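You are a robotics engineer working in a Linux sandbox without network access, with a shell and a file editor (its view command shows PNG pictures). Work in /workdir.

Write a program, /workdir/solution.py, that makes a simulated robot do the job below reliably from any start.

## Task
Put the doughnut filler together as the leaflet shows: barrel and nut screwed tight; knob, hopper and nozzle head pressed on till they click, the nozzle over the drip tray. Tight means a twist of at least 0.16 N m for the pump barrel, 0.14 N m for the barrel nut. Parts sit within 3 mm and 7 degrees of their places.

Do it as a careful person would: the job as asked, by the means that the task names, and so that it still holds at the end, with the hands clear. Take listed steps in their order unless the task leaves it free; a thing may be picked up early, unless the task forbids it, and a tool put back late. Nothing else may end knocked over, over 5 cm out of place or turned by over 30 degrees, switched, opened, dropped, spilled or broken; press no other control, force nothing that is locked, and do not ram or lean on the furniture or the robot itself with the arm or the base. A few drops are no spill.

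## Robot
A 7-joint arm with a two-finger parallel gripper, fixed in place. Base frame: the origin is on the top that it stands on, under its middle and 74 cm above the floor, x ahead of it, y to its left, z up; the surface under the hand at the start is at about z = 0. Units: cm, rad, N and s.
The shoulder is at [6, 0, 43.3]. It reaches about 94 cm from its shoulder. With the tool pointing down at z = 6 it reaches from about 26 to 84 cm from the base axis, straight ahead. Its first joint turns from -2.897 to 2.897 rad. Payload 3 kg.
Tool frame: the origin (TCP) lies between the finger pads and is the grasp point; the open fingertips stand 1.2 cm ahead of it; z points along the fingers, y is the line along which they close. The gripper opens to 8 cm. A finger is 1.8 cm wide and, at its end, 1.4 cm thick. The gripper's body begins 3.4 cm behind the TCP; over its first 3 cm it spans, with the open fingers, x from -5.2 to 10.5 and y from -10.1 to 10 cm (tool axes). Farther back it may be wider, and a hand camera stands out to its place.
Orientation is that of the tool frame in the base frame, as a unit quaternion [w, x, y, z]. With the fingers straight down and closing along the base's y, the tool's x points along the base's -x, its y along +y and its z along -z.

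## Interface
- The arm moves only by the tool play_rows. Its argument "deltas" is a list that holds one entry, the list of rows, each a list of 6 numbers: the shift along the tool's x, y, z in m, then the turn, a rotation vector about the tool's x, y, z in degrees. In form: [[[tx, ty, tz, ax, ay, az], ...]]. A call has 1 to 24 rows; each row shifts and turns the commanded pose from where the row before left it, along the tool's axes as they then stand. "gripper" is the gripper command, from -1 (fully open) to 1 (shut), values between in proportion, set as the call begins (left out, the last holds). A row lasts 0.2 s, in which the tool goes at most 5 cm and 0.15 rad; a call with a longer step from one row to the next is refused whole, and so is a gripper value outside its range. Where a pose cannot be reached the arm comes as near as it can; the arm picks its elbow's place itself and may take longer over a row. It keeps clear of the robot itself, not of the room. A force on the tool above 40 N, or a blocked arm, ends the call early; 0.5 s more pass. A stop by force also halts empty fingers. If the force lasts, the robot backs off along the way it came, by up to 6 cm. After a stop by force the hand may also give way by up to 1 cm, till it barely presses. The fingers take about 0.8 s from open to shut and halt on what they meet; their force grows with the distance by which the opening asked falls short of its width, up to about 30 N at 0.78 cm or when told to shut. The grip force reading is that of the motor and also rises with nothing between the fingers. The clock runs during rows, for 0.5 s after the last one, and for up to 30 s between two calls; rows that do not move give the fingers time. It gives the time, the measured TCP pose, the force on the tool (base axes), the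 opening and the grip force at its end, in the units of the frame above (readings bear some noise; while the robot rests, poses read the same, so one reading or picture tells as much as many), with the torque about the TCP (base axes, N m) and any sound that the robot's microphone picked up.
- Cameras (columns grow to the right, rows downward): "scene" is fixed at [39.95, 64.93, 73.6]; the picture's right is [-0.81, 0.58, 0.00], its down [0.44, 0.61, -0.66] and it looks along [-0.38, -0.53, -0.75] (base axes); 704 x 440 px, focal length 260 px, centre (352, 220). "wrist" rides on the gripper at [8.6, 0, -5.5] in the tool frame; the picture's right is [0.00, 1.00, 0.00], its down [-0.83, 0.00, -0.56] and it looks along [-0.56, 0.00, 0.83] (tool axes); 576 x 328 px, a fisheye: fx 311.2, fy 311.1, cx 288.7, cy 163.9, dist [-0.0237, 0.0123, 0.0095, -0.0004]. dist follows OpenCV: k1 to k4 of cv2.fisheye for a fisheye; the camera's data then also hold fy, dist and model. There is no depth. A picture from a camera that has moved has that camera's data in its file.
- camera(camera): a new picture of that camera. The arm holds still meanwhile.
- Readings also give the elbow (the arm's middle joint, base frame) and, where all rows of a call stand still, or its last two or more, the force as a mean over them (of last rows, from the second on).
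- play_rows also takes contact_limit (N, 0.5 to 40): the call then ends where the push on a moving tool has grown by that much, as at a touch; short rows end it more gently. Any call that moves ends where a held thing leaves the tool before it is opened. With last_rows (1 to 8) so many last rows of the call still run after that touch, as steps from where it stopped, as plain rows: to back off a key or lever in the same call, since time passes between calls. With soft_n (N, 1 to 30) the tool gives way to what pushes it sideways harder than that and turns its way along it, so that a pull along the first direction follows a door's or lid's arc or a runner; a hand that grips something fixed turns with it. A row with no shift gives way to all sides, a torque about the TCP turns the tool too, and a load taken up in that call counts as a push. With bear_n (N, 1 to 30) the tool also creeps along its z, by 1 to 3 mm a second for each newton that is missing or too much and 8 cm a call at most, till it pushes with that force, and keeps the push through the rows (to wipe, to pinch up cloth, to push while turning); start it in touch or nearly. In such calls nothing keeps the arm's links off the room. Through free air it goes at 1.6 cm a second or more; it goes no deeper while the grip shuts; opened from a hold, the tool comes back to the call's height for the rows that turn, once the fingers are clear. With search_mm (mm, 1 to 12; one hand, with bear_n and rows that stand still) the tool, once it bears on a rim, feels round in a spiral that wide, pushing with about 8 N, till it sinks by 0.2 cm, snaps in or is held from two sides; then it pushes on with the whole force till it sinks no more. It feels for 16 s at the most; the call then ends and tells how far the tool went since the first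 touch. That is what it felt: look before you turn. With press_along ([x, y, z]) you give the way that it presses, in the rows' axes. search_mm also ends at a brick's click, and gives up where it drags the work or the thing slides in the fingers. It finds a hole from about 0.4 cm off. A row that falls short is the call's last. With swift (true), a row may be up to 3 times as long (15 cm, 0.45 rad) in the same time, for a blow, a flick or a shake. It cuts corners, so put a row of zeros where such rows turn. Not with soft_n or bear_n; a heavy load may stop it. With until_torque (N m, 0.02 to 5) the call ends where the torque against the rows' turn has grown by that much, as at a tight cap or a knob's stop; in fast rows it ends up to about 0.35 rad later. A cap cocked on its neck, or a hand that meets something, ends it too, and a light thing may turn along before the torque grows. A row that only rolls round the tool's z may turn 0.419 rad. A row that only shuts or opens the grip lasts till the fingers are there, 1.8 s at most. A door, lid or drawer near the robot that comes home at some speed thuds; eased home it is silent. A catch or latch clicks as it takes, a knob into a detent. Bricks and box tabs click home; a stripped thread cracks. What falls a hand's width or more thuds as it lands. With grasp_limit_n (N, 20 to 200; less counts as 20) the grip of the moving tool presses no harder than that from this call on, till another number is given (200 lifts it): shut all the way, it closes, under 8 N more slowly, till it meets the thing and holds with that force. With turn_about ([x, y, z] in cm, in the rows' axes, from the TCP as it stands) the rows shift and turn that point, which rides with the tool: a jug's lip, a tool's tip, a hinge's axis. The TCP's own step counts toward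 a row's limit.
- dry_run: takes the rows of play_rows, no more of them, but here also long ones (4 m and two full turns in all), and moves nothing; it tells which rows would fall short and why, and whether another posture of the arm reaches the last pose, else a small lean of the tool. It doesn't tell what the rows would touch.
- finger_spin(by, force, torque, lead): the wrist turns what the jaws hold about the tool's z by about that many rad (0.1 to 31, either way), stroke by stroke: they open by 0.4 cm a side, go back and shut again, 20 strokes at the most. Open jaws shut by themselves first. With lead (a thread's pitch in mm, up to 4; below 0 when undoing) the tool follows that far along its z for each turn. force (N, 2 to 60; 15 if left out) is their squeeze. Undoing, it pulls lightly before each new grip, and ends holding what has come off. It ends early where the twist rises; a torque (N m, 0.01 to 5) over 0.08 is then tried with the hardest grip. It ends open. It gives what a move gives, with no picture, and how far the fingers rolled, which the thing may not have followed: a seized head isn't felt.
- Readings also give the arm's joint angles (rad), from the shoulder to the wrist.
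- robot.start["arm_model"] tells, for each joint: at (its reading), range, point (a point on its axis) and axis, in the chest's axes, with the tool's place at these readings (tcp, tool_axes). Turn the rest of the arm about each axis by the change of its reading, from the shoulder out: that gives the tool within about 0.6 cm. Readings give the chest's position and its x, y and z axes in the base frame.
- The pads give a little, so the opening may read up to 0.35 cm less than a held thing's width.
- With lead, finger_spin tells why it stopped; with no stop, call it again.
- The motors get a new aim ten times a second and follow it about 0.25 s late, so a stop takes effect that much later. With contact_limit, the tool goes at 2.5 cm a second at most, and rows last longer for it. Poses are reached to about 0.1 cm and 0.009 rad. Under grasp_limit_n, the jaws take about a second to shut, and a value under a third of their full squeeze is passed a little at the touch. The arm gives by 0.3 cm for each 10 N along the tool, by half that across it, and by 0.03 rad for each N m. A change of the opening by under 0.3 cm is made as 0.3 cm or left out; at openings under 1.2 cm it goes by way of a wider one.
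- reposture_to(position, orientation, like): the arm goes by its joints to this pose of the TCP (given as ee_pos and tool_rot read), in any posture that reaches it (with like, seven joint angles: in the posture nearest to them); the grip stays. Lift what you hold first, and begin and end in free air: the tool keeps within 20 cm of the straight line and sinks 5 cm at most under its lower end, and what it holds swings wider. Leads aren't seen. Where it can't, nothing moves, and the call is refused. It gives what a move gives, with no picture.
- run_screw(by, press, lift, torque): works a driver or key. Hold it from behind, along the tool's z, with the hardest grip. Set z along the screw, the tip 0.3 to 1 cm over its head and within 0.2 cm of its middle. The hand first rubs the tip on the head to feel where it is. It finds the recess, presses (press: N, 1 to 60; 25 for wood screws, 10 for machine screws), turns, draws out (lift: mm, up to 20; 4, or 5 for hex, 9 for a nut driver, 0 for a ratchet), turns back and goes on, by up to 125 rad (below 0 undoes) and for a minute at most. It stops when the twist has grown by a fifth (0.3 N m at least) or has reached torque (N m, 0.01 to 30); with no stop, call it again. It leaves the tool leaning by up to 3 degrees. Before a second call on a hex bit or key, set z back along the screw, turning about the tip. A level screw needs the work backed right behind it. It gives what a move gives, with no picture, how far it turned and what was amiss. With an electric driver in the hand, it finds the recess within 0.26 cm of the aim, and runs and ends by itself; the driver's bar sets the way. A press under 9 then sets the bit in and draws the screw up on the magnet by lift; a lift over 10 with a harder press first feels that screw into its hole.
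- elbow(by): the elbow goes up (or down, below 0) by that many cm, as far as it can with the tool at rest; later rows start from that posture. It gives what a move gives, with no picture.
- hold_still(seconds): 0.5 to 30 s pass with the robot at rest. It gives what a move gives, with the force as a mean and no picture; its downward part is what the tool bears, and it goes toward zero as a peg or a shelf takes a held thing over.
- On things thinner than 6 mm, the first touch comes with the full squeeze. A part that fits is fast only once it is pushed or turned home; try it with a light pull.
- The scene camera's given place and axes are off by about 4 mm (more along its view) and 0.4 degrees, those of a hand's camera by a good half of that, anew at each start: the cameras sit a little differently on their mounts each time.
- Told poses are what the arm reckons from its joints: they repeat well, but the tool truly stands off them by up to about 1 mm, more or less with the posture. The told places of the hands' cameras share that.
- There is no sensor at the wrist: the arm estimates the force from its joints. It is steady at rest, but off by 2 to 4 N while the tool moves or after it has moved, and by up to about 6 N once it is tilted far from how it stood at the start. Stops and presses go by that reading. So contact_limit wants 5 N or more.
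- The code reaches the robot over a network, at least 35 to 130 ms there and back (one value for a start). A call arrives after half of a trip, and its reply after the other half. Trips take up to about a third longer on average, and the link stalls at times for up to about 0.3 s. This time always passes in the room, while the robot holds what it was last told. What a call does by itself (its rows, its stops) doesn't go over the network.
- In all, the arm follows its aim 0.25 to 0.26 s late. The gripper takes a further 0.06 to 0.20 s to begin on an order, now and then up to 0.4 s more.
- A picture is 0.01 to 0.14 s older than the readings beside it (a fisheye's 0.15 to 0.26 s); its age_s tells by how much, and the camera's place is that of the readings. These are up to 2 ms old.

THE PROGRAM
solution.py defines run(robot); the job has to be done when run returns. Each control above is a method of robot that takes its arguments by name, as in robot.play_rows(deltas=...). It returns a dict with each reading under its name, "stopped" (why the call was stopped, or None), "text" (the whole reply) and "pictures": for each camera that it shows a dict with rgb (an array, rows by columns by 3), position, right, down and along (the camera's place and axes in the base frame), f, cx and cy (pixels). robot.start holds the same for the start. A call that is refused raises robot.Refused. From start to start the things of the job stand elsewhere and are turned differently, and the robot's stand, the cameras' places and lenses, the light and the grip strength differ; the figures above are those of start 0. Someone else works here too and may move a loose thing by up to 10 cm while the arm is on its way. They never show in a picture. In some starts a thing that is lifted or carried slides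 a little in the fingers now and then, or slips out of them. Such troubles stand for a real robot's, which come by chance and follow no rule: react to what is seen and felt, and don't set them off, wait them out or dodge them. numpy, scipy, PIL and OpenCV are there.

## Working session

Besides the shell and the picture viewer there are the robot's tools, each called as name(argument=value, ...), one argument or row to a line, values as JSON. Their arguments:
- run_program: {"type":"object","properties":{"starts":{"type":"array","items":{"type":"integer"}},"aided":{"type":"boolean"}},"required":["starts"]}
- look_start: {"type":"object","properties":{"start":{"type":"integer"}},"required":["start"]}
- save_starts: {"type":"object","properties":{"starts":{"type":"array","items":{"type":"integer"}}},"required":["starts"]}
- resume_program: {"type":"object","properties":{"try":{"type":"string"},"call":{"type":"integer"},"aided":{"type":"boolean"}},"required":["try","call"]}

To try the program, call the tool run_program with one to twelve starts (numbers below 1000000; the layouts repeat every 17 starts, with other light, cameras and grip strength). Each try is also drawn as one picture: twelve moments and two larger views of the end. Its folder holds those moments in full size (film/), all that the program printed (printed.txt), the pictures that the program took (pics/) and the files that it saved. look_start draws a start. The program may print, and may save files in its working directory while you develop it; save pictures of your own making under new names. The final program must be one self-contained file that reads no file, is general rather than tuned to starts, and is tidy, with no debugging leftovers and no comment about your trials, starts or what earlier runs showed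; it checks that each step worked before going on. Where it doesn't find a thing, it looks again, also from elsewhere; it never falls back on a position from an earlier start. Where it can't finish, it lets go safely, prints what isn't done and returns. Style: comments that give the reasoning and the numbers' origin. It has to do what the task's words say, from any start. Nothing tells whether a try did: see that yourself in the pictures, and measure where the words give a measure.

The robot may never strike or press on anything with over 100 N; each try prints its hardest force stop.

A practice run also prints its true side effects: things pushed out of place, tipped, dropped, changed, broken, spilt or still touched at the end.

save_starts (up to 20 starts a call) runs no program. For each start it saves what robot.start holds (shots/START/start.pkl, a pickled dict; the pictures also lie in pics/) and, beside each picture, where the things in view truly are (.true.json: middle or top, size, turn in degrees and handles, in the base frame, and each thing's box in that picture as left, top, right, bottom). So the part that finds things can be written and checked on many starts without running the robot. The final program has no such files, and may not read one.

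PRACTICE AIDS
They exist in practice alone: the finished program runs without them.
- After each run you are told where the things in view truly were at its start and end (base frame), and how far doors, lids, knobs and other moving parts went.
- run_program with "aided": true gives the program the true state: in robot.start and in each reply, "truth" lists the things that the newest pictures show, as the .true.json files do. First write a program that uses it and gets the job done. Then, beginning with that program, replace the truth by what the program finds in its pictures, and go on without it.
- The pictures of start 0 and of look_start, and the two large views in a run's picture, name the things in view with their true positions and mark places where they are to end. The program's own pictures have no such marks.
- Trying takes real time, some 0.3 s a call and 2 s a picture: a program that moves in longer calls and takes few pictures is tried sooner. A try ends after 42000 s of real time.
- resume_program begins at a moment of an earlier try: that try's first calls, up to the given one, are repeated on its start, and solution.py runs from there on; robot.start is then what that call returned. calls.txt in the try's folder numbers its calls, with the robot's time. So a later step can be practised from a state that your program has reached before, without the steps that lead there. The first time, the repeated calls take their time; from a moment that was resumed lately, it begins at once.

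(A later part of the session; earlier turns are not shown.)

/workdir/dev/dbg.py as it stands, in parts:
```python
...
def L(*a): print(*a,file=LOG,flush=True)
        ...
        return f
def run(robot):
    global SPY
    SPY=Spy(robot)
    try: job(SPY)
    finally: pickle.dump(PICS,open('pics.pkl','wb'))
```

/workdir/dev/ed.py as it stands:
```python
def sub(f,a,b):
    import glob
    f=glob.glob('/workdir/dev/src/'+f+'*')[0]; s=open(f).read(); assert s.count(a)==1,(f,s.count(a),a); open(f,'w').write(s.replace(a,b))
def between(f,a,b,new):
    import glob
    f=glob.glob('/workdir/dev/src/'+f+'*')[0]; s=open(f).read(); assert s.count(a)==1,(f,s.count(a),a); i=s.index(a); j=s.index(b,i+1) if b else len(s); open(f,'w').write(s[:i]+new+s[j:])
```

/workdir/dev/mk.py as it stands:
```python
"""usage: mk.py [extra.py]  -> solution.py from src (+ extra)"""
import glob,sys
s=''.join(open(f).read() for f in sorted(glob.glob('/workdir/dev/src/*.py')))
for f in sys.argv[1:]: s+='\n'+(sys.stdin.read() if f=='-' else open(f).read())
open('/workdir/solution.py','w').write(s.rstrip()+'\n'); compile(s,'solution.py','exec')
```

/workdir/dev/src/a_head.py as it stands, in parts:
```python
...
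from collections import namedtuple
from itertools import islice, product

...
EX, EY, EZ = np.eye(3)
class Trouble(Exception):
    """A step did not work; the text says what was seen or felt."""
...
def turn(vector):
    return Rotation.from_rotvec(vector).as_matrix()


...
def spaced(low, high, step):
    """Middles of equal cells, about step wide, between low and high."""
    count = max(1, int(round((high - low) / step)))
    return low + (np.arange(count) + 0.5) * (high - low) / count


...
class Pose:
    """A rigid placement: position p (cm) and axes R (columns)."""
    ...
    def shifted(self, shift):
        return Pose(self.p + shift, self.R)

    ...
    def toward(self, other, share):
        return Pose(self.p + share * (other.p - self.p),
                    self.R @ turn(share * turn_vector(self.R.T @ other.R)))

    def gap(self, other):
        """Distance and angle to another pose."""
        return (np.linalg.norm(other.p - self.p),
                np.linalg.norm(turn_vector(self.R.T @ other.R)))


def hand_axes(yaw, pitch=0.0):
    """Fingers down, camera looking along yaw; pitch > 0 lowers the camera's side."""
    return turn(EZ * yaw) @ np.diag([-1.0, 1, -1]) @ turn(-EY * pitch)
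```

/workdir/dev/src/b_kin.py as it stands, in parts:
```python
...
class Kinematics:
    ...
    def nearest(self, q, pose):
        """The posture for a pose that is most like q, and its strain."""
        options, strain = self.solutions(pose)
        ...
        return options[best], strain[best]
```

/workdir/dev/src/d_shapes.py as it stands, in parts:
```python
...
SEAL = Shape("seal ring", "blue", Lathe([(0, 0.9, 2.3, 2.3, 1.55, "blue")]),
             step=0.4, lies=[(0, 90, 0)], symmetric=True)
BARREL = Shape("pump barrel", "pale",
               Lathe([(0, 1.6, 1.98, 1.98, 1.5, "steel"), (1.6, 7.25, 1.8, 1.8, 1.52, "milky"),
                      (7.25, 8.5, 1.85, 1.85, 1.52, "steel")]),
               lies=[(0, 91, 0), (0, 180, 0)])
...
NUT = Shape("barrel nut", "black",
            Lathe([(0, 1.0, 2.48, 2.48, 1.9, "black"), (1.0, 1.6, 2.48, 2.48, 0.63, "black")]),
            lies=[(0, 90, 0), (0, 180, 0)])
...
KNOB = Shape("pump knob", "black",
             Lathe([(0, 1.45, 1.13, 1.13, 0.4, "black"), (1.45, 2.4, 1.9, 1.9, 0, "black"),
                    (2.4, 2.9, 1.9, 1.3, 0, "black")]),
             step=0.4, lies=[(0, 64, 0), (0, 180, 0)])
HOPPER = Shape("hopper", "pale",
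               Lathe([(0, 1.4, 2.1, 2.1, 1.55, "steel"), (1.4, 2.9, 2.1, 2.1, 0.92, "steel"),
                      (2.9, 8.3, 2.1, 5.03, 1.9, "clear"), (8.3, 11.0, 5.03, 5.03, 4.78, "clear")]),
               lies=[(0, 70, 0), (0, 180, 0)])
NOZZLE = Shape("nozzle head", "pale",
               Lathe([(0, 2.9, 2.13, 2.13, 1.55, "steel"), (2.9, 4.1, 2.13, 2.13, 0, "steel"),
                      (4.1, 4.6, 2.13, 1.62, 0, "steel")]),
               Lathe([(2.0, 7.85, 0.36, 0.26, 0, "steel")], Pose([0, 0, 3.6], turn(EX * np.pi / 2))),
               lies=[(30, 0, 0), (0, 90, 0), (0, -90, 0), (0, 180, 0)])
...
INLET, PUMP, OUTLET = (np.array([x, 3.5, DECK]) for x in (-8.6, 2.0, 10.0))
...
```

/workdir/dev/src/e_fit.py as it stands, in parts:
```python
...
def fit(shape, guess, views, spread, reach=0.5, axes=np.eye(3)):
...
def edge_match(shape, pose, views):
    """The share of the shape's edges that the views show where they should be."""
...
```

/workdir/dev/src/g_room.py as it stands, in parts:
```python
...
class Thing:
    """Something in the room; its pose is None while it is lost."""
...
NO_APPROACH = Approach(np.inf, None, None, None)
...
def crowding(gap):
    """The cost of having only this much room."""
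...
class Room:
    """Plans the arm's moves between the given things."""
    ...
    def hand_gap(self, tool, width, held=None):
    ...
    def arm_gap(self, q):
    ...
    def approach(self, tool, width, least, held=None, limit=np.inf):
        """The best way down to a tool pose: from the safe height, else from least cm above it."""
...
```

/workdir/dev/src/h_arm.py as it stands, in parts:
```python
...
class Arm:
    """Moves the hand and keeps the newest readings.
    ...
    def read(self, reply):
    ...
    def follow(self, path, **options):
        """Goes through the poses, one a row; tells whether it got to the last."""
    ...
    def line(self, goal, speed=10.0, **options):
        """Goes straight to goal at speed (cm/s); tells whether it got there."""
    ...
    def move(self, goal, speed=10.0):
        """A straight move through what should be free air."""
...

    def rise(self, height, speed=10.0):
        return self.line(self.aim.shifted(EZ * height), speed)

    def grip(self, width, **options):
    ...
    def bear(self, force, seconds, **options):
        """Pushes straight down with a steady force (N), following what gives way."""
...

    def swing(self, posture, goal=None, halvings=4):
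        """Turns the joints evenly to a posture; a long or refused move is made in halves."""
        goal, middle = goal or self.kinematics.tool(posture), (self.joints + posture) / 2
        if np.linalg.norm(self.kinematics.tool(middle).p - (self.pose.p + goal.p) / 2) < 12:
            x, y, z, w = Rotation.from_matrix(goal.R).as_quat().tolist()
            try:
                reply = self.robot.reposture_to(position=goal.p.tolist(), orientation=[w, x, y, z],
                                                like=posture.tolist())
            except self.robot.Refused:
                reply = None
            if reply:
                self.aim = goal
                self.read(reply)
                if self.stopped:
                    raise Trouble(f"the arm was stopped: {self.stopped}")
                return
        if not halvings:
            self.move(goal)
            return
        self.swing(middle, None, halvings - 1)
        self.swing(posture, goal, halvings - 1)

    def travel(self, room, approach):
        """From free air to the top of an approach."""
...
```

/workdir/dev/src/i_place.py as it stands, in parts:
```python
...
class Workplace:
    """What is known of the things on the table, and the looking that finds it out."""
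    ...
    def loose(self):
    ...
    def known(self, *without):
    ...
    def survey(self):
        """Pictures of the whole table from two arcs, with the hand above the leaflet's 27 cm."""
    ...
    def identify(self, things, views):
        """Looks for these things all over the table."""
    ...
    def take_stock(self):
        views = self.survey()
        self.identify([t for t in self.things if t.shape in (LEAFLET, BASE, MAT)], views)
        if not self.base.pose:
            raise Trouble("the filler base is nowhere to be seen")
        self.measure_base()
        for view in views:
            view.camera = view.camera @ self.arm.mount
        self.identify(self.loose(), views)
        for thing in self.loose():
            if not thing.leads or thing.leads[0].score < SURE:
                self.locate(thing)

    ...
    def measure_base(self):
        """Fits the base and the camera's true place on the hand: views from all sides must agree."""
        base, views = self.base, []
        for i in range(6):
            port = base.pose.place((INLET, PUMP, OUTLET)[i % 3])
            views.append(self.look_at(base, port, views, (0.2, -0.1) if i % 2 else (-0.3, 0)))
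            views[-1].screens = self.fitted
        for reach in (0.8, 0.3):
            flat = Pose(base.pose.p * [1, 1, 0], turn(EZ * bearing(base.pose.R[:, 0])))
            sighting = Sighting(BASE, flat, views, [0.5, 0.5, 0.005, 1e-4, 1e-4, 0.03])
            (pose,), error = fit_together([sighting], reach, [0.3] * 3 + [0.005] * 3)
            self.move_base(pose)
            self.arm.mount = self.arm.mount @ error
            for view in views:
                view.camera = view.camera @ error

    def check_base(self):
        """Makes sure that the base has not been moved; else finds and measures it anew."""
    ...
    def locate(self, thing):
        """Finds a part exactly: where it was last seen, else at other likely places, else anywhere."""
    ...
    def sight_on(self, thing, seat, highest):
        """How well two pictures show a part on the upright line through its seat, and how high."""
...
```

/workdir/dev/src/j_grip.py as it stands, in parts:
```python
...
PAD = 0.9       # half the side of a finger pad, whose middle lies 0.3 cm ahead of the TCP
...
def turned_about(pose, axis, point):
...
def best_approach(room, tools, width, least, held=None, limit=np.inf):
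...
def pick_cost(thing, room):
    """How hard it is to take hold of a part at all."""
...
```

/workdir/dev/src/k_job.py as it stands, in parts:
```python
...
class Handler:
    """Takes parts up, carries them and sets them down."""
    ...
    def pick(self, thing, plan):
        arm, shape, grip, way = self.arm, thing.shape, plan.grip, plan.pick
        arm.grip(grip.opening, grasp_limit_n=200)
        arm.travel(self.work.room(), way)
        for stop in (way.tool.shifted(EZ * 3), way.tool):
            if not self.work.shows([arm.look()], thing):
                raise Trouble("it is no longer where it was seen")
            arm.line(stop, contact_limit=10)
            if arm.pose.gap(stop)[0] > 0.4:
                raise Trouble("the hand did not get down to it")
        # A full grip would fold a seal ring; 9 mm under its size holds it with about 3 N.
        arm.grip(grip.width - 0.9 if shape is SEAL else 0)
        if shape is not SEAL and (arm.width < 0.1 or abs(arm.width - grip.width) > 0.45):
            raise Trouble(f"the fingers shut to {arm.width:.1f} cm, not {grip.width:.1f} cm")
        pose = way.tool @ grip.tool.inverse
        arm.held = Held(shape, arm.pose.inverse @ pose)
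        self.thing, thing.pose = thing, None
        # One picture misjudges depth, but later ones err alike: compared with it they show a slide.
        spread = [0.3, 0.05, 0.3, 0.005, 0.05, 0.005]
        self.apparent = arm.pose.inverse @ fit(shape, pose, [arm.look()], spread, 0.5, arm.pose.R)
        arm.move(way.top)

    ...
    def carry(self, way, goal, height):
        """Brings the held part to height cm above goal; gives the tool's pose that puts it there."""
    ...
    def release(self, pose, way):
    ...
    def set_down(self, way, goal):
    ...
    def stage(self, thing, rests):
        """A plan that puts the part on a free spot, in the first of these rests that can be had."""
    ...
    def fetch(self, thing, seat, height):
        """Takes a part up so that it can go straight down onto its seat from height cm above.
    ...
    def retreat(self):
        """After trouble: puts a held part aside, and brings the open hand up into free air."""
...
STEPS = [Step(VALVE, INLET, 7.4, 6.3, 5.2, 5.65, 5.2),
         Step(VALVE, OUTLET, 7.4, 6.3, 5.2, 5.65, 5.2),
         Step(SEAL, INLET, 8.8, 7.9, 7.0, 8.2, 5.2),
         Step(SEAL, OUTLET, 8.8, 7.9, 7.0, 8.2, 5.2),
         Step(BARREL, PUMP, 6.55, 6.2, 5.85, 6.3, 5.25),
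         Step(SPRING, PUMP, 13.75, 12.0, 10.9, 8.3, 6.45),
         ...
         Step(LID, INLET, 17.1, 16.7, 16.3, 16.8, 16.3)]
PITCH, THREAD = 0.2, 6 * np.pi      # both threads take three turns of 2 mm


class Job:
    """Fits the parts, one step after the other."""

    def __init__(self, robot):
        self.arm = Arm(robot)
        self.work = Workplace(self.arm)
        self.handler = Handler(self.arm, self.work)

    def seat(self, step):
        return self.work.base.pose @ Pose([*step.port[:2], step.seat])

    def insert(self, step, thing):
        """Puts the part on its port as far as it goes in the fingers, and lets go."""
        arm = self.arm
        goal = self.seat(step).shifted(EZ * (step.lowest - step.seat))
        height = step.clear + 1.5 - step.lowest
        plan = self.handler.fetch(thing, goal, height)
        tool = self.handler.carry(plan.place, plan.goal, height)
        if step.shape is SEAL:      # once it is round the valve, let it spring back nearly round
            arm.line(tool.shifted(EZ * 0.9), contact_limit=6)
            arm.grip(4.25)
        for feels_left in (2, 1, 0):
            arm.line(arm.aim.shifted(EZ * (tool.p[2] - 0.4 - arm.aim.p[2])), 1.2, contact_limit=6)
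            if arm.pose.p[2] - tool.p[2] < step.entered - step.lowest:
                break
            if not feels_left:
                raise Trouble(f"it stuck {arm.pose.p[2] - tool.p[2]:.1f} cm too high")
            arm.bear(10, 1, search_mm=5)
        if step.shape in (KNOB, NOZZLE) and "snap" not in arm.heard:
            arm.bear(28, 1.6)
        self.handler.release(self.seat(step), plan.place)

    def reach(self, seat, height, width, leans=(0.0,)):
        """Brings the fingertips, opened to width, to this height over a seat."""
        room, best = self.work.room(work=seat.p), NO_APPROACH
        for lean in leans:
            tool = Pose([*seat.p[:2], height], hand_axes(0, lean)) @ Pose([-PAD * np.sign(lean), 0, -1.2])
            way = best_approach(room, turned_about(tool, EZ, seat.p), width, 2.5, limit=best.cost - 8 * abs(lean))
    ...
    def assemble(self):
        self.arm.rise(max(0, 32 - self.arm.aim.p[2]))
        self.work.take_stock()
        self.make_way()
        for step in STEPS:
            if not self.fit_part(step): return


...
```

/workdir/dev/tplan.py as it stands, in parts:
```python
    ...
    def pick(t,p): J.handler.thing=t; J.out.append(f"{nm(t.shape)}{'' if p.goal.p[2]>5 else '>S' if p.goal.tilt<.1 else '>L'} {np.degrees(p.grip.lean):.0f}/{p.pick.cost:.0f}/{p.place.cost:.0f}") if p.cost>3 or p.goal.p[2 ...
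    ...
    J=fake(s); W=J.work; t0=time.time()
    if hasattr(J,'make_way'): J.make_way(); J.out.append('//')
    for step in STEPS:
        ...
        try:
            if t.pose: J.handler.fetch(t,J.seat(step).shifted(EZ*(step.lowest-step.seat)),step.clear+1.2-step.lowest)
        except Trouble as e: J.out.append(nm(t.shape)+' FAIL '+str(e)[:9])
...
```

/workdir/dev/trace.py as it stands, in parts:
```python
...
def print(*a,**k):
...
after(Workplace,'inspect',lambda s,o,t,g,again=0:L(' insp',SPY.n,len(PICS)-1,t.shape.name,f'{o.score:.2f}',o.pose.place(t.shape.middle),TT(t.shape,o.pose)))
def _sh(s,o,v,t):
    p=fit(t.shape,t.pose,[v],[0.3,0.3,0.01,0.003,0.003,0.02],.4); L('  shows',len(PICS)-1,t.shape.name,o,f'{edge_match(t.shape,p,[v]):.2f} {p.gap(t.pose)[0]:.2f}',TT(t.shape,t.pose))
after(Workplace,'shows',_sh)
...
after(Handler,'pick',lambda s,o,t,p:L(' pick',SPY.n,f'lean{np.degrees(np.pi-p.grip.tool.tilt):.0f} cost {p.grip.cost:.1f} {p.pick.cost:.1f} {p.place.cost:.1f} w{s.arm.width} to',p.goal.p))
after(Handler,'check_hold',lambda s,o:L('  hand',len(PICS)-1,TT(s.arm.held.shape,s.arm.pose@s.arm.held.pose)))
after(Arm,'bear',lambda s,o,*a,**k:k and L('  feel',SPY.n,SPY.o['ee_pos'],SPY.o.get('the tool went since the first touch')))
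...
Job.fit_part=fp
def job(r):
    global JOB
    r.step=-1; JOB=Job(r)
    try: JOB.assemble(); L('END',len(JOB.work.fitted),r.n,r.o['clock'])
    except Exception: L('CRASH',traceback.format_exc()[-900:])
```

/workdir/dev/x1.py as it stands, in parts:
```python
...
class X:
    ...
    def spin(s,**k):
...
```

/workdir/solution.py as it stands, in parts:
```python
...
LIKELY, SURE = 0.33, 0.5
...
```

```bash
cd /workdir && cat > /tmp/e.py <<'E'
exec(open('/workdir/dev/ed.py').read())
between('k','PITCH, THREAD',None,'''PITCH, THREAD = 0.2, 6 * np.pi      # both threads take three turns of 2 mm
GIVE = 0.03     # cm by which the arm yields to each newton along the tool
TRIES = 6


class Job:
    """Fits the parts, one step after the other."""

    def __init__(self, robot):
        self.arm = Arm(robot)
        self.work = Workplace(self.arm)
        self.handler = Handler(self.arm, self.work)
        self.turned = 0.0       # how far the part last put on has been screwed

    def seat(self, step):
        return self.work.base.pose @ Pose([*step.port[:2], step.seat])

    def insert(self, step, thing):
        """Puts the part on its port as far as it goes in the fingers, and lets go."""
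        arm = self.arm
        goal = self.seat(step).shifted(EZ * (step.lowest - step.seat))
        height = step.clear + 1.5 - step.lowest
        plan = self.handler.fetch(thing, goal, height)
        tool = self.handler.carry(plan.place, plan.goal, height)
        arm.heard, self.turned = "", 0.0
        if step.shape is SEAL:      # once it is round the valve, let it spring back nearly round
            arm.line(tool.shifted(EZ * 0.9), contact_limit=6)
            arm.grip(4.25)
        for feels_left in (2, 1, 0):
            arm.line(arm.aim.shifted(EZ * (tool.p[2] - 0.4 - arm.aim.p[2])), 1.2, contact_limit=6)
            if arm.pose.p[2] - tool.p[2] < step.entered - step.lowest:
                break
            if not feels_left:
                raise Trouble(f"it stuck {arm.pose.p[2] - tool.p[2]:.1f} cm too high")
            arm.bear(10, 1, search_mm=5)
        if step.shape in (KNOB, NOZZLE) and "snap" not in arm.heard:
            arm.bear(28, 1.6)
        self.handler.release(self.seat(step), plan.place)

    def in_place(self, step, thing):
        """Whether the part is seen on its port, as low as it goes without being fastened."""
        seat = self.seat(step)
        if not thing.pose or np.linalg.norm((thing.pose.p - seat.p)[:2]) > 6:
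            return False
        match, height = self.work.sight_on(thing, seat, step.clear - step.seat)
        return match > SURE and step.seat + height < step.left

    def reach(self, seat, height, width, leans=(0.0,)):
        """Brings the fingertips, opened to width, to this height over a seat."""
        room, best = self.work.room(work=seat.p), NO_APPROACH
        for lean in leans:
            tool = Pose([*seat.p[:2], height], hand_axes(0, lean)) @ Pose([-PAD * np.sign(lean), 0, -1.2])
            way = best_approach(room, turned_about(tool, EZ, seat.p), width, 2.5, limit=best.cost - 8 * abs(lean))
            if way.cost < best.cost - 8 * abs(lean):
                best = way
        if not best.tool:
            raise Trouble("the hand cannot get over it")
        self.arm.grip(width)
        self.arm.travel(self.work.room(), best)
        self.arm.feel_to(best.tool)
        return best

    def press(self, step, width, force):
        """Pushes a part to its seat with the fingertips; gives how far above it they stopped.

        The hand is aimed under the seat by as much as the arm yields to this force.
        """
        arm, above = self.arm, step.left + 0.8 - step.seat
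        way = self.reach(self.seat(step), step.seat + step.shape.height + above, width, (0.0, 0.15, -0.15, 0.3, -0.3))
        arm.line(way.tool.shifted(-EZ * (above + GIVE * force)), 0.8, contact_limit=force + 3)
        left = above + arm.pose.p[2] - way.tool.p[2]
        arm.move(way.top)
        return left

    def screw_barrel(self, seat):
        """Spins the barrel in by its upper end, to 0.4 N m: well over the 0.16 N m asked for."""
        arm = self.arm
        way = self.reach(seat, seat.p[2] + 6.7, 5.2)
        for _ in range(3):
            arm.spin(by=THREAD + 3, force=20, torque=0.4, lead=10 * PITCH)
            if arm.stopped:
                break
        tight = "torque asked for" in arm.stopped
        arm.grip(5.2)
        arm.rise(way.top.p[2] - arm.aim.p[2])
        if not tight:
            raise Trouble("it did not get tight")

    def nut_stroke(self, seat):
        """The widest easy turn, in steps of 0.1 rad, of a hand that leans 43 degrees to pass the rod."""
        room, kinematics = self.work.room(work=seat.p), self.arm.kinematics
        least, best = np.inf, None
        for first in spaced(0, 2 * np.pi, 0.25):
            poses = [Pose(seat.p + EZ * (1.15 - PITCH * angle / (2 * np.pi)), hand_axes(first - angle, -0.75))
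                     @ Pose([0, 0, -0.3]) for angle in np.arange(25) * 0.1]
            way = room.approach(poses[0], 6.2, 3)
            q, worst = way.posture, way.cost
            for count, pose in enumerate(poses):
                if worst >= least:
                    break
                before, (q, strain) = q, kinematics.nearest(q, pose)
                jump = np.inf if count and np.abs(q - before).max() > 0.3 else 0
                worst = max(worst, strain + jump + crowding(min(room.hand_gap(pose, 6.2), room.arm_gap(q))))
                if count > 3 and worst + 30 / count < least:
                    least, best = worst + 30 / count, (way, poses[:count + 1])
        if not best:
            raise Trouble("there is no room to turn it")
        return best

    def screw_nut(self, seat):
        """Turns the nut stroke by stroke, the last of the way in small steps, till it is tight."""
        arm = self.arm
        way, stroke = self.nut_stroke(seat)
        arm.grip(6.2)
        arm.travel(self.work.room(), way)
        arm.feel_to(way.tool)
        tight = False
        while not tight and self.turned < 2 * THREAD:
            arm.grip(0, grasp_limit_n=20)       # the pads then slip before the thread takes harm
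            if abs(arm.width - 4.9) > 0.4:
                raise Trouble("it is not between the fingers")
            slack, at = arm.twist, int(np.clip((THREAD - 1.2 - self.turned) / 0.1, 0, len(stroke) - 1))
            self.turned += 0.1 * at
            arm.follow(stroke[1:at + 1])
            while at < len(stroke) - 1 and arm.twist - slack < 0.35:
                arm.move(stroke[int(at)].toward(stroke[int(at) + 1], at % 1 + 0.5))
                at, self.turned = at + 0.5, self.turned + 0.05
            # The twist reads off by up to 0.2 N m after each move, but is steady at rest: what it
            # drops by as the fingers open is the true twist. Twice the 0.14 N m asked for is tight.
            wound = arm.twist
            arm.grip(6.2)
            tight = wound - arm.twist > 0.28
            arm.follow(stroke[int(at)::-1])
        arm.move(way.top)
        if not tight:
            raise Trouble("it did not get tight")

    def fasten(self, step):
        """Presses or screws a part home; valves, spring, piston, dose ring and lid lie loose."""
        shape = step.shape
        if shape is SEAL:
            # The fingertips pass the 3 cm stub by 2 mm and ride on the ring.
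            if self.press(step, 3.4, 28) > 0.2:
                raise Trouble("it did not go down its stub")
        elif shape is BARREL:
            self.screw_barrel(self.seat(step))
        elif shape is NUT:
            self.screw_nut(self.seat(step))
        elif shape in (KNOB, HOPPER, NOZZLE):
            for force in (22, 30):
                if "snap" not in self.arm.heard:
                    self.press(step, 8 if shape is HOPPER else 0, force)
            if "snap" not in self.arm.heard:
                raise Trouble("it did not click")

    def fit_part(self, step, thing):
        if not self.in_place(step, thing):
            self.insert(step, thing)
            if not self.in_place(step, thing):
                raise Trouble("it is not seen in its place")
        thing.pose = self.seat(step)
        self.fasten(step)
        thing.loose = False
        self.work.fitted.append(thing)

    def make_way(self, thing):
        """Puts a part aside if the growing filler would shut it in before its turn."""
        work, handler = self.work, self.handler
        earlier = takewhile(lambda step: step.shape is not thing.shape, STEPS)
        room = Room(self.arm, work.table, work.known(thing) + [Thing(step.shape, self.seat(step)) for step in earlier])
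        later = pick_cost(thing, room) if thing.pose else 0
        if later > 5 and pick_cost(thing, work.room(thing)) < later - 2:
            work.locate(thing)
            plan = handler.stage(thing, thing.shape.rests)
            if plan.grip:
                handler.pick(thing, plan)
                handler.set_down(plan.place, plan.goal)

    def persist(self, subject, action, *arguments, tries=TRIES):
        """Does an action; after trouble it frees the hand and tries again. Tells whether it worked."""
        for attempt in range(tries):
            try:
                if attempt:
                    self.handler.retreat()
                    self.work.check_base()
                action(*arguments)
                return True
            except (Trouble, self.arm.robot.Refused) as trouble:
                print(f"{subject}: {trouble}")
                self.arm.failed.append(self.arm.errand)
        return False

    def assemble(self):
        """Does the steps in order, as far as they work."""
        work = self.work
        if not self.persist("looking round", work.take_stock, tries=3):
            return
        for thing in work.loose():
            if not self.persist(thing.shape.name, self.make_way, thing):
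                return
        for step in STEPS:
            # Of two like parts, the one that stands upright is the easier.
            thing = min((t for t in work.loose() if t.shape is step.shape), key=lambda t: t.pose.tilt if t.pose else 4)
            if not self.persist(thing.shape.name, self.fit_part, step, thing):
                return


def run(robot):
    job = Job(robot)
    job.assemble()
    job.persist("clearing the hand", job.handler.retreat, tries=3)
    left = [step.shape.name for step in STEPS[len(job.work.fitted):]]
    print("Not fitted: " + ", ".join(left) if left else "The filler is put together.")
''')
sub('a','import islice, product','import islice, product, takewhile')
sub('h','''    def rise(self''','''    def feel_to(self, goal):
        """A slow straight move to a pose beside a thing; it stops at a touch of 10 N."""
        self.line(goal, contact_limit=10)
        if self.pose.gap(goal)[0] > 0.4:
            raise Trouble("the hand did not get down to it")

    def rise(self''')
sub('h','''    def swing(self''','''    def spin(self, **options):
        self.read(self.robot.finger_spin(**options))
        self.aim = self.pose

    def swing(self''')
sub('k','''            arm.line(stop, contact_limit=10)
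            if arm.pose.gap(stop)[0] > 0.4:
                raise Trouble("the hand did not get down to it")
''','''            arm.feel_to(stop)
''')
sub('i','''        views = self.survey()
        self.identify([t''','''        self.arm.rise(max(0, 32 - self.arm.aim.p[2]))
        self.arm.mount = Pose()
        views = self.survey()
        self.identify([t''')
sub('i','''        base, views = self.base, []
        for port in (INLET, OUTLET):
''','''        base, views = self.base, []
        if not base.pose:
            return
        for port in (INLET, OUTLET):
''')
s=open('/workdir/dev/trace.py').read()
s=s.replace("def _sh(s,o,v,t):\n    p=fit(t.shape,t.pose,[v],","def _sh(s,o,v,t,*a):\n    p=fit(t.shape,t.pose,v,").replace("edge_match(t.shape,p,[v])","edge_match(t.shape,p,v)").replace("'check_hold',lambda s,o:","'check_hold',lambda s,o,v:")
s=s[:s.index('def job(r)')]+'''_ji=Job.__init__
def ji(s,r):
    global JOB
    JOB=s; _ji(s,r)
Job.__init__=ji
def job(r):
    r.step=-1
    try: RUN(r); L('END',len(JOB.work.fitted),r.n,r.o['clock'])
    except Exception: L('CRASH',traceback.format_exc()[-900:])
'''
open('/workdir/dev/trace.py','w').write(s)
s=open('/workdir/dev/dbg.py').read().replace("def run(robot):","RUN=run\ndef run(robot):"); open('/workdir/dev/dbg.py','w').write(s)
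s=open('/workdir/dev/tplan.py').read().replace("J.make_way();","[J.make_way(t) for t in W.loose()];").replace("step.clear+1.2","step.clear+1.5"); open('/workdir/dev/tplan.py','w').write(s)
E
python3 /tmp/e.py && python3 dev/mk.py && cat tp && time bash tp
```

```text
export OMP_NUM_THREADS=1 OPENBLAS_NUM_THREADS=1; (python3 dev/tplan.py 0 2 4 6 8 10 12 14 16 & python3 dev/tplan.py 1 3 5 7 9 11 13 15; wait) 2>&1 | sort -n
0 24s dose>S -41/7/1, nozz>S 0/1/0, //, barr 58/1/0, str24/0
1 12s //, barr>S 50/0/0, str25/0, knob>S 20/3/0
2 24s //, barr>L 90/1/0, barr>S -70/0/0, str25/0, knob>S 0/2/0, nozz>S 30/0/0
3 9s //, barr>S 50/1/0, str25/0
4 17s //, valv 58/0/0, seal>S -41/2/1, barr>S 58/0/1, str25/0
5 18s dose>S -41/4/1, //, barr>S -58/2/1, str25/0
6 17s //, valv -70/1/0, seal -46/1/0, barr>S -70/0/0, str24/0
7 7s //, barr>S -58/1/0, str25/0
8 18s //, seal>S -41/2/1, barr>S 50/0/0, str25/0
9 10s //, seal>S 10/3/0, barr>S 50/1/0, str25/0
10 25s //, barr>L -110/0/0, barr>S -70/1/0, str25/0, knob>S -46/3/1
11 17s //, barr>S -70/1/0, str25/0
12 25s //, valv>L -90/1/0, valv 58/0/0, barr>L -135/1/0, barr>S 50/1/0, pist>S -70/2/0, str24/0
13 11s //, barr>S 50/1/0, pist>S -46/1/0, str25/0
14 26s //, valv>S -58/5/1, barr>S 43/3/0, str25/0, nozz -30/1/1
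15 15s //, barr>S 50/0/0, spri>S 43/2/1, str23/0
16 20s //, valv>L 90/8/0, valv 58/2/0, seal -46/3/0, barr>S 50/1/0, str24/0
real	3m20.210s
user	4m49.626s
sys	0m0.716s
```

```bash
cd /workdir && python3 dev/mk.py dev/dbg.py dev/trace.py && du -sh runs && df -h /workdir | tail -1
```

```text
1.6G	runs
/dev/vda        252G  3.0G   79G   4% /
```

run_program(
  starts=[17,22,23,27,29,33],
  aided=true,
)

```text
start 17: the program ran to its end; ended at 405 s after 192 calls; force stops 0; side effects: none; picture: runs/022_start17/film.png
truly, at the start (base frame, cm): filler base middle [29.6, 12.7, 3.7], turned -89.0 degrees; valve middle [44.1, 26.5, 1.8], turned -100.0 degrees; seal ring middle [35.6, 40.0, 1.0], turned 20.0 degrees; valve middle [43.8, 0.7, 1.8], turned 179.0 degrees; seal ring middle [19.8, 51.6, 1.0], turned -80.0 degrees; hopper lid middle [33.6, -19.9, 2.2], turned -157.0 degrees; spring middle [16.1, -27.4, 2.6], turned 137.0 degrees; piston middle [23.7, -26.2, 5.0], turned 27.0 degrees; dose ring middle [16.4, 9.0, 0.6], turned -38.0 degrees; hopper middle [34.2, 56.0, 6.0], turned -93.0 degrees; nozzle head middle [43.1, 14.7, 2.3], turned 166.0 degrees; pump barrel middle [46.7, -9.8, 2.4], turned -22.0 degrees; barrel nut middle [32.3, -37.9, 0.8], turned -85.0 degrees; pump knob middle [50.6, 17.0, 1.5], turned -158.0 degrees; drying mat middle [30.5, 45.3, 0.3], turned -80.0 degrees
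truly, at the end (base frame, cm): filler base middle [29.6, 12.7, 3.7], turned -89.0 degrees; valve middle [44.1, 26.5, 1.8], turned -100.0 degrees; valve middle [43.8, 0.7, 1.8], turned 179.0 degrees; hopper lid middle [33.6, -19.9, 2.2], turned -157.0 degrees; spring middle [16.1, -27.4, 2.6], turned 137.0 degrees; piston middle [23.7, -26.2, 5.0], turned 27.0 degrees; dose ring middle [16.4, 9.0, 0.6], turned -38.0 degrees; hopper middle [34.2, 56.0, 6.0], turned -93.0 degrees; nozzle head middle [43.1, 14.7, 2.3], turned 166.0 degrees; pump barrel middle [46.7, -9.8, 2.4], turned -22.0 degrees; barrel nut middle [32.3, -37.9, 0.8], turned -85.0 degrees; pump knob middle [50.6, 17.0, 1.5], turned -158.0 degrees; drying mat middle [34.5, -19.0, 0.3], turned -90.0 degrees; drying mat middle [30.5, 45.3, 0.3], turned -80.0 degrees

start 22: the program ran to its end; ended at 741 s after 398 calls; force stops 0; side effects: none; picture: runs/022_start22/film.png
truly, at the start (base frame, cm): filler base middle [32.1, 19.5, 3.7], turned -86.0 degrees; valve middle [37.2, 49.1, 2.3], turned -150.0 degrees; seal ring middle [32.0, 39.0, 1.0], turned 60.0 degrees; valve middle [30.3, -18.2, 2.3], turned -47.0 degrees; seal ring middle [52.0, 47.8, 0.5], turned 132.0 degrees; hopper lid middle [41.7, -10.4, 2.2], turned -176.0 degrees; spring middle [22.2, -26.6, 2.6], turned -128.0 degrees; piston middle [28.4, 0.6, 5.0], turned 131.0 degrees; dose ring middle [17.5, 14.2, 0.6], turned 148.0 degrees; hopper middle [37.1, 59.7, 6.0], turned 109.0 degrees; nozzle head middle [51.6, 37.2, 2.3], turned -81.0 degrees; pump barrel middle [26.9, -8.7, 2.5], turned 33.0 degrees; barrel nut middle [44.3, -20.9, 1.3], turned -126.0 degrees; pump knob middle [48.8, 29.2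, 1.5], turned 128.0 degrees; drying mat middle [34.5, -9.0, 0.3], turned -90.0 degrees; leaflet middle [60.2, -0.4, 13.3], turned -93.0 degrees
truly, at the end (base frame, cm): filler base middle [32.1, 19.5, 3.7], turned -86.0 degrees; seal ring middle [35.1, 28.5, 5.7], turned -86.0 degrees; valve middle [35.1, 28.5, 7.0], turned 17.0 degrees; seal ring middle [36.3, 10.0, 5.7], turned 123.0 degrees; hopper lid middle [41.7, -10.4, 2.2], turned -176.0 degrees; spring middle [22.2, -26.6, 2.6], turned -128.0 degrees; piston middle [28.4, 0.6, 5.0], turned 131.0 degrees; dose ring middle [7.9, 42.1, 0.6], turned -136.0 degrees; hopper middle [37.1, 59.7, 6.0], turned 109.0 degrees; nozzle head middle [51.6, 37.2, 2.3], turned -81.0 degrees; pump barrel middle [15.3, 2.6, 1.9], turned 120.0 degrees; barrel nut middle [44.3, -20.9, 1.3], turned -126.0 degrees; pump knob middle [48.8, 29.2, 1.5], turned 128.0 degrees; drying mat middle [34.5, -9.0, 0.3], turned -90.0 degrees; leaflet middle [60.2, -0.4, 13.3], turned -93.0 degrees

start 23: the program ran to its end; ended at 286 s after 145 calls; force stops 0; side effects: none; picture: runs/022_start23/film.png
truly, at the start (base frame, cm): filler base middle [43.8, -3.5, 3.7], turned 140.0 degrees; valve middle [47.8, 14.5, 1.8], turned -116.0 degrees; seal ring middle [17.0, 11.3, 1.0], turned -45.0 degrees; valve middle [71.5, -9.7, 0.8], turned -51.0 degrees; seal ring middle [6.3, 28.4, 0.5], turned -62.0 degrees; hopper lid middle [79.7, -29.7, 2.2], turned 101.0 degrees; spring middle [56.6, -49.0, 2.6], turned -159.0 degrees; piston middle [38.4, -16.3, 4.5], turned -35.0 degrees; dose ring middle [65.7, -34.6, 1.1], turned 149.0 degrees; hopper middle [35.0, 32.4, 3.8], turned -82.0 degrees; nozzle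 head middle [32.3, 16.8, 2.8], turned -55.0 degrees; pump barrel middle [64.4, -9.7, 2.0], turned 123.0 degrees; barrel nut middle [41.9, -25.1, 0.8], turned -81.0 degrees; pump knob middle [33.0, -11.9, 1.5], turned -40.0 degrees
truly, at the end (base frame, cm): filler base middle [43.8, -3.5, 3.7], turned 140.0 degrees; valve middle [48.3, -11.8, 7.0], turned -156.0 degrees; seal ring middle [17.0, 11.3, 1.0], turned -45.0 degrees; valve middle [71.5, -9.7, 0.8], turned -51.0 degrees; seal ring middle [6.3, 28.4, 0.5], turned -62.0 degrees; hopper lid middle [79.7, -29.7, 2.2], turned 101.0 degrees; spring middle [56.6, -49.0, 2.6], turned -159.0 degrees; piston middle [38.4, -16.3, 4.5], turned -35.0 degrees; dose ring middle [65.7, -34.6, 1.1], turned 149.0 degrees; hopper middle [35.0, 32.4, 3.8], turned -82.0 degrees; nozzle head middle [32.3, 16.8, 2.8], turned -55.0 degrees; pump barrel middle [64.4, -9.7, 2.0], turned 123.0 degrees; barrel nut middle [41.9, -25.1, 0.8], turned -81.0 degrees; pump knob middle [33.0, -11.9, 1.5], turned -40.0 degrees; leaflet middle [84.8, -6.2, 13.3], turned -46.0 degrees; drying mat middle [68.5, -28.3, 0.3], turned -45.0 degrees

start 27: the program ran to its end; ended at 1209 s after 573 calls; force stops 0; side effects: none; picture: runs/022_start27/film.png
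truly, at the start (base frame, cm): filler base middle [40.7, -1.8, 3.7], turned -48.0 degrees; valve middle [17.0, 33.7, 2.3], turned -49.0 degrees; seal ring middle [21.8, 21.5, 1.0], turned -24.0 degrees; valve middle [64.6, -31.9, 2.3], turned -85.0 degrees; seal ring middle [8.9, 35.5, 0.5], turned 114.0 degrees; hopper lid middle [74.8, -15.6, 2.2], turned -133.0 degrees; spring middle [68.0, -29.2, 3.1], turned -63.0 degrees; piston middle [58.6, -27.6, 5.0], turned 139.0 degrees; dose ring middle [52.6, -16.0, 1.1], turned 84.0 degrees; hopper middle [24.7, 42.6, 6.0], turned 139.0 degrees; nozzle head middle [45.8, 21.1, 2.3], turned -43.0 degrees; pump barrel middle [80.7, -29.8, 2.0], turned -45.0 degrees; barrel nut middle [70.1, -39.2, 0.8], turned 24.0 degrees; pump knob middle [42.0, 32.3, 1.7], turned -125.0 degrees
truly, at the end (base frame, cm): filler base middle [40.7, -1.8, 3.7], turned -48.0 degrees; seal ring middle [37.4, 7.0, 5.7], turned -72.0 degrees; seal ring middle [50.0, -6.7, 5.7], turned -129.0 degrees; hopper lid middle [37.4, 7.0, 18.1], turned 59.0 degrees; spring middle [44.6, -0.9, 9.0], turned 25.0 degrees; piston middle [44.5, -0.8, 16.0], turned -150.0 degrees; dose ring middle [44.5, -0.8, 14.9], turned 156.0 degrees; hopper middle [37.4, 7.0, 11.6], turned -43.0 degrees; nozzle head middle [47.9, -8.7, 8.4], turned -45.0 degrees; pump barrel middle [44.5, -0.8, 9.5], turned 125.0 degrees; barrel nut middle [44.5, -0.8, 13.5], turned -49.0 degrees; pump knob middle [44.5, -0.8, 21.0], turned 61.0 degrees; drying mat middle [25.6, 30.2, 0.3], turned -24.0 degrees

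start 29: the program ran to its end; ended at 1288 s after 673 calls; force stops 0; side effects: none; picture: runs/022_start29/film.png
truly, at the start (base frame, cm): filler base middle [28.2, 17.7, 3.7], turned -44.0 degrees; valve middle [22.9, 35.6, 0.8], turned -124.0 degrees; seal ring middle [12.4, 30.8, 1.0], turned 136.0 degrees; valve middle [29.5, -19.8, 1.8], turned -84.0 degrees; seal ring middle [-9.2, 37.8, 1.0], turned 159.0 degrees; hopper lid middle [68.1, -6.0, 2.1], turned -149.0 degrees; spring middle [43.0, 5.2, 3.1], turned 45.0 degrees; piston middle [33.5, -16.3, 1.1], turned -166.0 degrees; dose ring middle [52.5, 11.7, 1.1], turned -172.0 degrees; hopper middle [3.0, 50.5, 6.0], turned 166.0 degrees; nozzle head middle [16.6, 46.1, 2.2], turned 106.0 degrees; pump barrel middle [20.2, -9.2, 2.0], turned 158.0 degrees; barrel nut middle [60.9, -21.8, 0.8], turned -123.0 degrees; pump knob middle [31.4, 38.3, 1.5], turned 153.0 degrees; drying mat middle [52.0, -3.2, 0.3], turned -45.0 degrees
truly, at the end (base frame, cm): filler base middle [28.2, 17.7, 3.7], turned -44.0 degrees; seal ring middle [24.3, 26.3, 5.7], turned 92.0 degrees; seal ring middle [37.8, 13.4, 5.7], turned 133.0 degrees; hopper lid middle [24.3, 26.4, 18.1], turned -103.0 degrees; spring middle [32.0, 18.7, 9.0], turned -117.0 degrees; piston middle [32.0, 19.0, 16.0], turned 71.0 degrees; dose ring middle [32.0, 19.0, 14.9], turned 16.0 degrees; hopper middle [24.3, 26.3, 11.6], turned 94.0 degrees; nozzle head middle [35.7, 11.4, 8.4], turned -45.0 degrees; pump barrel middle [32.0, 19.0, 9.5], turned 34.0 degrees; barrel nut middle [32.0, 19.0, 13.5], turned -107.0 degrees; pump knob middle [32.0, 19.0, 21.0], turned 130.0 degrees; drying mat middle [3.7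, 35.6, 0.3], turned -36.0 degrees

start 33: the program ran to its end; ended at 1538 s after 744 calls; force stops 0; side effects: none; picture: runs/022_start33/film.png
truly, at the start (base frame, cm): filler base middle [34.2, 9.5, 3.7], turned -49.0 degrees; valve middle [39.2, 35.6, 1.8], turned 42.0 degrees; seal ring middle [9.9, 25.5, 1.0], turned -45.0 degrees; valve middle [42.8, -4.7, 0.8], turned 39.0 degrees; seal ring middle [-4.7, 24.9, 0.5], turned 149.0 degrees; hopper lid middle [73.2, -18.4, 2.0], turned -25.0 degrees; spring middle [56.4, 6.6, 2.6], turned -173.0 degrees; piston middle [47.2, -33.8, 4.5], turned -100.0 degrees; dose ring middle [40.2, -16.7, 0.6], turned -128.0 degrees; hopper middle [5.4, 46.1, 3.9], turned 93.0 degrees; nozzle head middle [28.0, 46.4, 2.2], turned 125.0 degrees; pump barrel middle [51.6, -9.0, 2.5], turned 48.0 degrees; barrel nut middle [63.3, -8.9, 1.3], turned -66.0 degrees; pump knob middle [25.2, -3.8, 1.5], turned -88.0 degrees; leaflet middle [74.5, 12.3, 13.3], turned -45.0 degrees; drying mat middle [59.7, -9.6, 0.3], turned -51.0 degrees
truly, at the end (base frame, cm): filler base middle [34.3, 9.5, 3.7], turned -49.0 degrees; valve middle [31.1, 18.4, 7.0], turned 27.0 degrees; seal ring middle [31.1, 18.3, 5.7], turned -64.0 degrees; hopper lid middle [73.2, -18.4, 2.0], turned -25.0 degrees; spring middle [38.0, 10.5, 9.0], turned -154.0 degrees; piston middle [38.1, 10.4, 16.0], turned -43.0 degrees; dose ring middle [38.1, 10.4, 14.9], turned -90.0 degrees; hopper middle [5.5, 46.1, 3.9], turned 94.0 degrees; nozzle head middle [28.0, 46.4, 2.2], turned 125.0 degrees; pump barrel middle [38.1, 10.4, 9.5], turned 131.0 degrees; barrel nut middle [38.1, 10.4, 13.5], turned -59.0 degrees;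 pump knob middle [38.1, 10.4, 21.0], turned -90.0 degrees; drying mat middle [16.6, 32.2, 0.3], turned -45.0 degrees
```

```bash
cd /workdir && ./sm 022 | sed 's/Not fitted[^|]*//'
```

```text
022_start17: !! 70 dose ring: it is no longer where it was seen|!! 93 dose ring: the hand did not get down to it|!! 118 dose ring: it is no longer where it was seen|!! 142 dose ring: it is no longer where it was seen|!! 166 dose ring: it is no longer where it was seen|!! 190 dose ring: it is no longer where it was seen|!! 192 |END 0 192 405.2|
022_start22: feel 122 [36.3,10.01,9.31] [-0.04,0.21,0.02]|!! 146 seal ring: it is no longer in the fingers|!! 210 seal ring: it slipped out of the fingers|!! 269 pump barrel: it slipped out of the fingers|!! 298 pump barrel: the hand did not get down to it|!! 319 pump barrel: the hand did not get down to it|!! 341 pump barrel: the hand did not get down to it|!! 362 pump barrel: the hand did not get down to it|!! 384 pump barrel: the hand did not get down to it|!! 386 |END 4 386 741.1|
022_start23: !! 70 valve: there is no way to take hold of it|!! 86 valve: there is no way to take hold of it|!! 98 valve: there is no way to take hold of it|!! 115 valve: there is no way to take hold of it|!! 131 valve: there is no way to take hold of it|!! 143 valve: there is no way to take hold of it|!! 145 |END 1 145 286.1|
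022_start27: feel 84 [37.39,7.16,8.97] [-0.1,0.13,0.01]|feel 312 [44.23,-0.7,18.28] [-0.38,0.08,0.0]|!! 573 The filler is put together.|END 13 573 1208.6|
022_start29: !! 277 spring: it slipped out of the fingers|!! 356 piston: it slipped out of the fingers|!! 673 The filler is put together.|END 13 673 1287.9|
022_start33: !! 300 pump barrel: it is no longer where it was seen|feel 419 [38.37,10.59,18.44] [0.22,0.2,-0.04]|!! 625 hopper: the hand did not get down to it|!! 646 hopper: the hand did not get down to it|!! 667 hopper: the hand did not get down to it|!! 689 hopper: the hand did not get down to it|!! 713 hopper: the hand did not get down to it|!! 734 hopper: the hand did not get down to it|!! 736 |END 10 736 1538.0|
```

```bash
cd /workdir && ./lf 022_start17 p | grep -v filler | sed -n '3,16p'; ./al 022_start17 91 93 q; echo; ./lf 022_start22 p | grep -v filler| tail -22 | head -9; for n in 298 319 341 362; do ./al 022_start22 $n $n; done; echo; ./lf 022_start23 p | sed -n '1,3p;13,15p'; echo; ./lf 022_start33 p | grep -A4 '== .*hopper'; for n in 625 646 667; do ./al 022_start33 $n $n q; done
```

```text
ident lid:87 pper:71 rrel:47:96 ring:95 ring:96 head:56 ston:76 nut:75 knob:53 ring:75 alve:76 alve:61
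 insp 54 23 barrel 0.63 [46.79 -9.81 2.4] err[0.09 -0.01 0.01] tilt90/89
 insp 63 26 dose 0.93 [16.41 9.08 0.6] err[0. 0.08 -0.] tilt0/0
 shows 27 dose True 0.99 0.23 err[0. 0.08 -0.] tilt0/0
 shows 28 dose False 0.31 0.17 err[0. 0.08 -0.] tilt0/0
!! 70 dose: it is no longer where it was seen
 insp 87 33 dose 0.91 [16.36 9.1 0.6] err[-0.04 0.1 -0.] tilt0/0
 shows 34 dose True 0.99 0.27 err[-0.04 0.1 -0.] tilt0/0
!! 93 dose: the hand did not get down to it
 insp 111 39 dose 0.91 [16.41 9.15 0.6] err[0.01 0.15 -0.] tilt0/0
 shows 40 dose True 0.99 0.25 err[0.01 0.15 -0.] tilt0/0
 shows 41 dose False 0.22 0.21 err[0.01 0.15 -0.] tilt0/0
!! 118 dose: it is no longer where it was seen
 insp 135 46 dose 0.94 [16.41 9.09 0.6] err[0. 0.09 -0.] tilt0/0
91 repost  t185.8 p[20.33,9.09,14.6] F[-1.4,2.2,0.6] Mz0.08 w4.41/0   q [ 0.68  0.13 -0.27  2.95  0.42  0.79 -0.  ]
92 camera 34 
93 {'cl': 10} t190.4 p[16.75,9.16,5.44] F[-0.9,0.7,-0.6] Mz-0.01 w4.41/0  {'out of reach,approached as far as the arm can': "row 6 (row 6: the arm would meet the robot's body; short by 0.4 cm and 0.0 rad)"} q [ 0.64  0.56 -0.04  2

 insp 292 97 barrel 0.60 [15.26 2.53 2.07] err[-0.04 -0.07 0.18] tilt91/91
 insp 292 97 barrel 0.60 [15.26 2.53 2.07] err[-0.04 -0.07 0.18] tilt91/91
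 shows 98 barrel True 0.63 0.05 err[-0.04 -0.07 0.18] tilt91/91
!! 298 barrel: the hand did not get down to it
== 305 barrel 561.1
 insp 313 103 barrel 0.61 [15.22 2.56 1.96] err[-0.08 -0.04 0.07] tilt91/91
 shows 104 barrel True 0.63 0.12 err[-0.08 -0.04 0.07] tilt91/91
!! 319 barrel: the hand did not get down to it
== 327 barrel 608.8
298 {'cl': 10} t546.7 p[20.04,3.87,11.88] F[2.4,1.6,0.4] Mz0.17 w7.97/0  {'out of reach,approached as far as the arm can': "row 3 (row 3: the arm would meet the robot's body; short by 1.5 cm and 0.0 rad)"}
319 {'cl': 10} t593.6 p[20.07,3.9,11.87] F[3.0,1.2,1.5] Mz0.17 w7.97/0  {'out of reach,approached as far as the arm can': "row 3 (row 3: the arm would meet the robot's body; short by 1.5 cm and 0.0 rad)"}
341 {'cl': 10} t641.8 p[20.08,3.87,11.93] F[3.1,0.5,0.7] Mz0.14 w7.97/0  {'out of reach,approached as far as the arm can': "row 3 (row 3: the arm would meet the robot's body; short by 1.5 cm and 0.0 rad)"}
362 {'cl': 10} t689.0 p[20.08,3.91,11.98] F[1.5,0.7,1.6] Mz0.29 w7.97/0  {'out of reach,approached as far as the arm can': "row 3 (row 3: the arm would meet the robot's body; short by 1.5 cm and 0.0 rad)"}

ident flet:70 base:77 mat:81 mat:79
base err[0.12 -0.05 0.4] tilt0/0 139.8 mount [0.33 0.43 -0.34]
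ident lid:86 pper:60 rrel:62:97 ring:78 ring:90 head:57 ston:72 nut:73 knob:63 ring:72 alve:83 alve:67
== 64 valve 111.6
 insp 70 29 valve 0.77 [71.48 -9.72 0.9] err[-0.02 -0.02 0.1] tilt93/94
!! 70 valve: there is no way to take hold of it

== 590 hopper 1200.7
 insp 598 170 hopper 0.45 [5.32 46. 3.97] err[-0.08 -0.1 0.07] tilt70/70
 insp 606 173 hopper 0.01 [49.74 -7.78 6.15] err[44.34 -53.88 2.25] tilt169/70
 insp 621 179 hopper 0.48 [5.35 46.03 4.] err[-0.05 -0.07 0.1] tilt70/70
 insp 621 179 hopper 0.48 [5.35 46.03 4.] err[-0.05 -0.07 0.1] tilt70/70
--
== 633 hopper 1289.6
 insp 641 185 hopper 0.42 [5.15 44.87 3.97] err[-0.05 -0.04 0.07] tilt70/70
 shows 186 hopper True 0.78 0.09 err[-0.05 -0.04 0.07] tilt70/70
!! 646 hopper: the hand did not get down to it
 shows 188 filler base True 0.86 0.11 err[-0.21 0.07 0.4] tilt0/0
== 655 hopper 1337.0
 insp 662 191 hopper 0.48 [5.47 46.23 3.96] err[-0.03 -0.07 0.06] tilt70/70
 shows 192 hopper True 0.85 0.07 err[-0.03 -0.07 0.06] tilt70/70
!! 667 hopper: the hand did not get down to it
 shows 194 filler base True 0.86 0.10 err[-0.21 0.07 0.4] tilt0/0
== 676 hopper 1384.0
 insp 684 197 hopper 0.43 [5.46 46.1 3.98] err[-0.04 -0. 0.08] tilt70/70
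 shows 198 hopper True 0.65 0.11 err[-0.04 -0. 0.08] tilt70/70
!! 689 hopper: the hand did not get down to it
 shows 200 filler base True 0.86 0.13 err[-0.21 0.07 0.4] tilt0/0
== 698 hopper 1442.8
 insp 706 203 hopper 0.42 [5.49 46. 3.96] err[-0.01 -0. 0.06] tilt70/70
 shows 204 hopper True 0.62 0.15 err[-0.01 -0. 0.06] tilt70/70
 shows 205 hopper True 0.84 0.15 err[-0.01 -0. 0.06] tilt70/70
!! 713 hopper: the hand did not get down to it
--
== 722 hopper 1500.7
 insp 730 210 hopper 0.41 [5.49 45.99 3.99] err[-0.01 -0.01 0.09] tilt70/70
 shows 211 hopper True 0.70 0.16 err[-0.01 -0.01 0.09] tilt70/70
!! 734 hopper: the hand did not get down to it
!! 736 Not fitted: hopper, nozzle head, hopper lid
625 {'cl': 10} t1278.0 p[2.53,51.75,11.28] F[2.0,2.0,3.8] Mz-0.06 w2.11/0 stopped in row 5: touch  q [ 1.35  0.61  0.36  2.17 -1.17  0.74 -3.2 ]
646 {'cl': 10} t1323.9 p[0.05,40.52,10.62] F[0.4,-1.0,1.3] Mz-0.06 w2.11/0 stopped in row 5: touch  q [ 0.96  0.69  0.82  2.39 -1.31  1.04 -3.31]
667 {'cl': 10} t1370.5 p[-0.22,42.74,10.61] F[1.2,-0.4,0.4] Mz-0.06 w2.09/0 stopped in row 5: touch  q [ 1.22  0.64  0.61  2.27 -1.09  1.03 -3.33]
```

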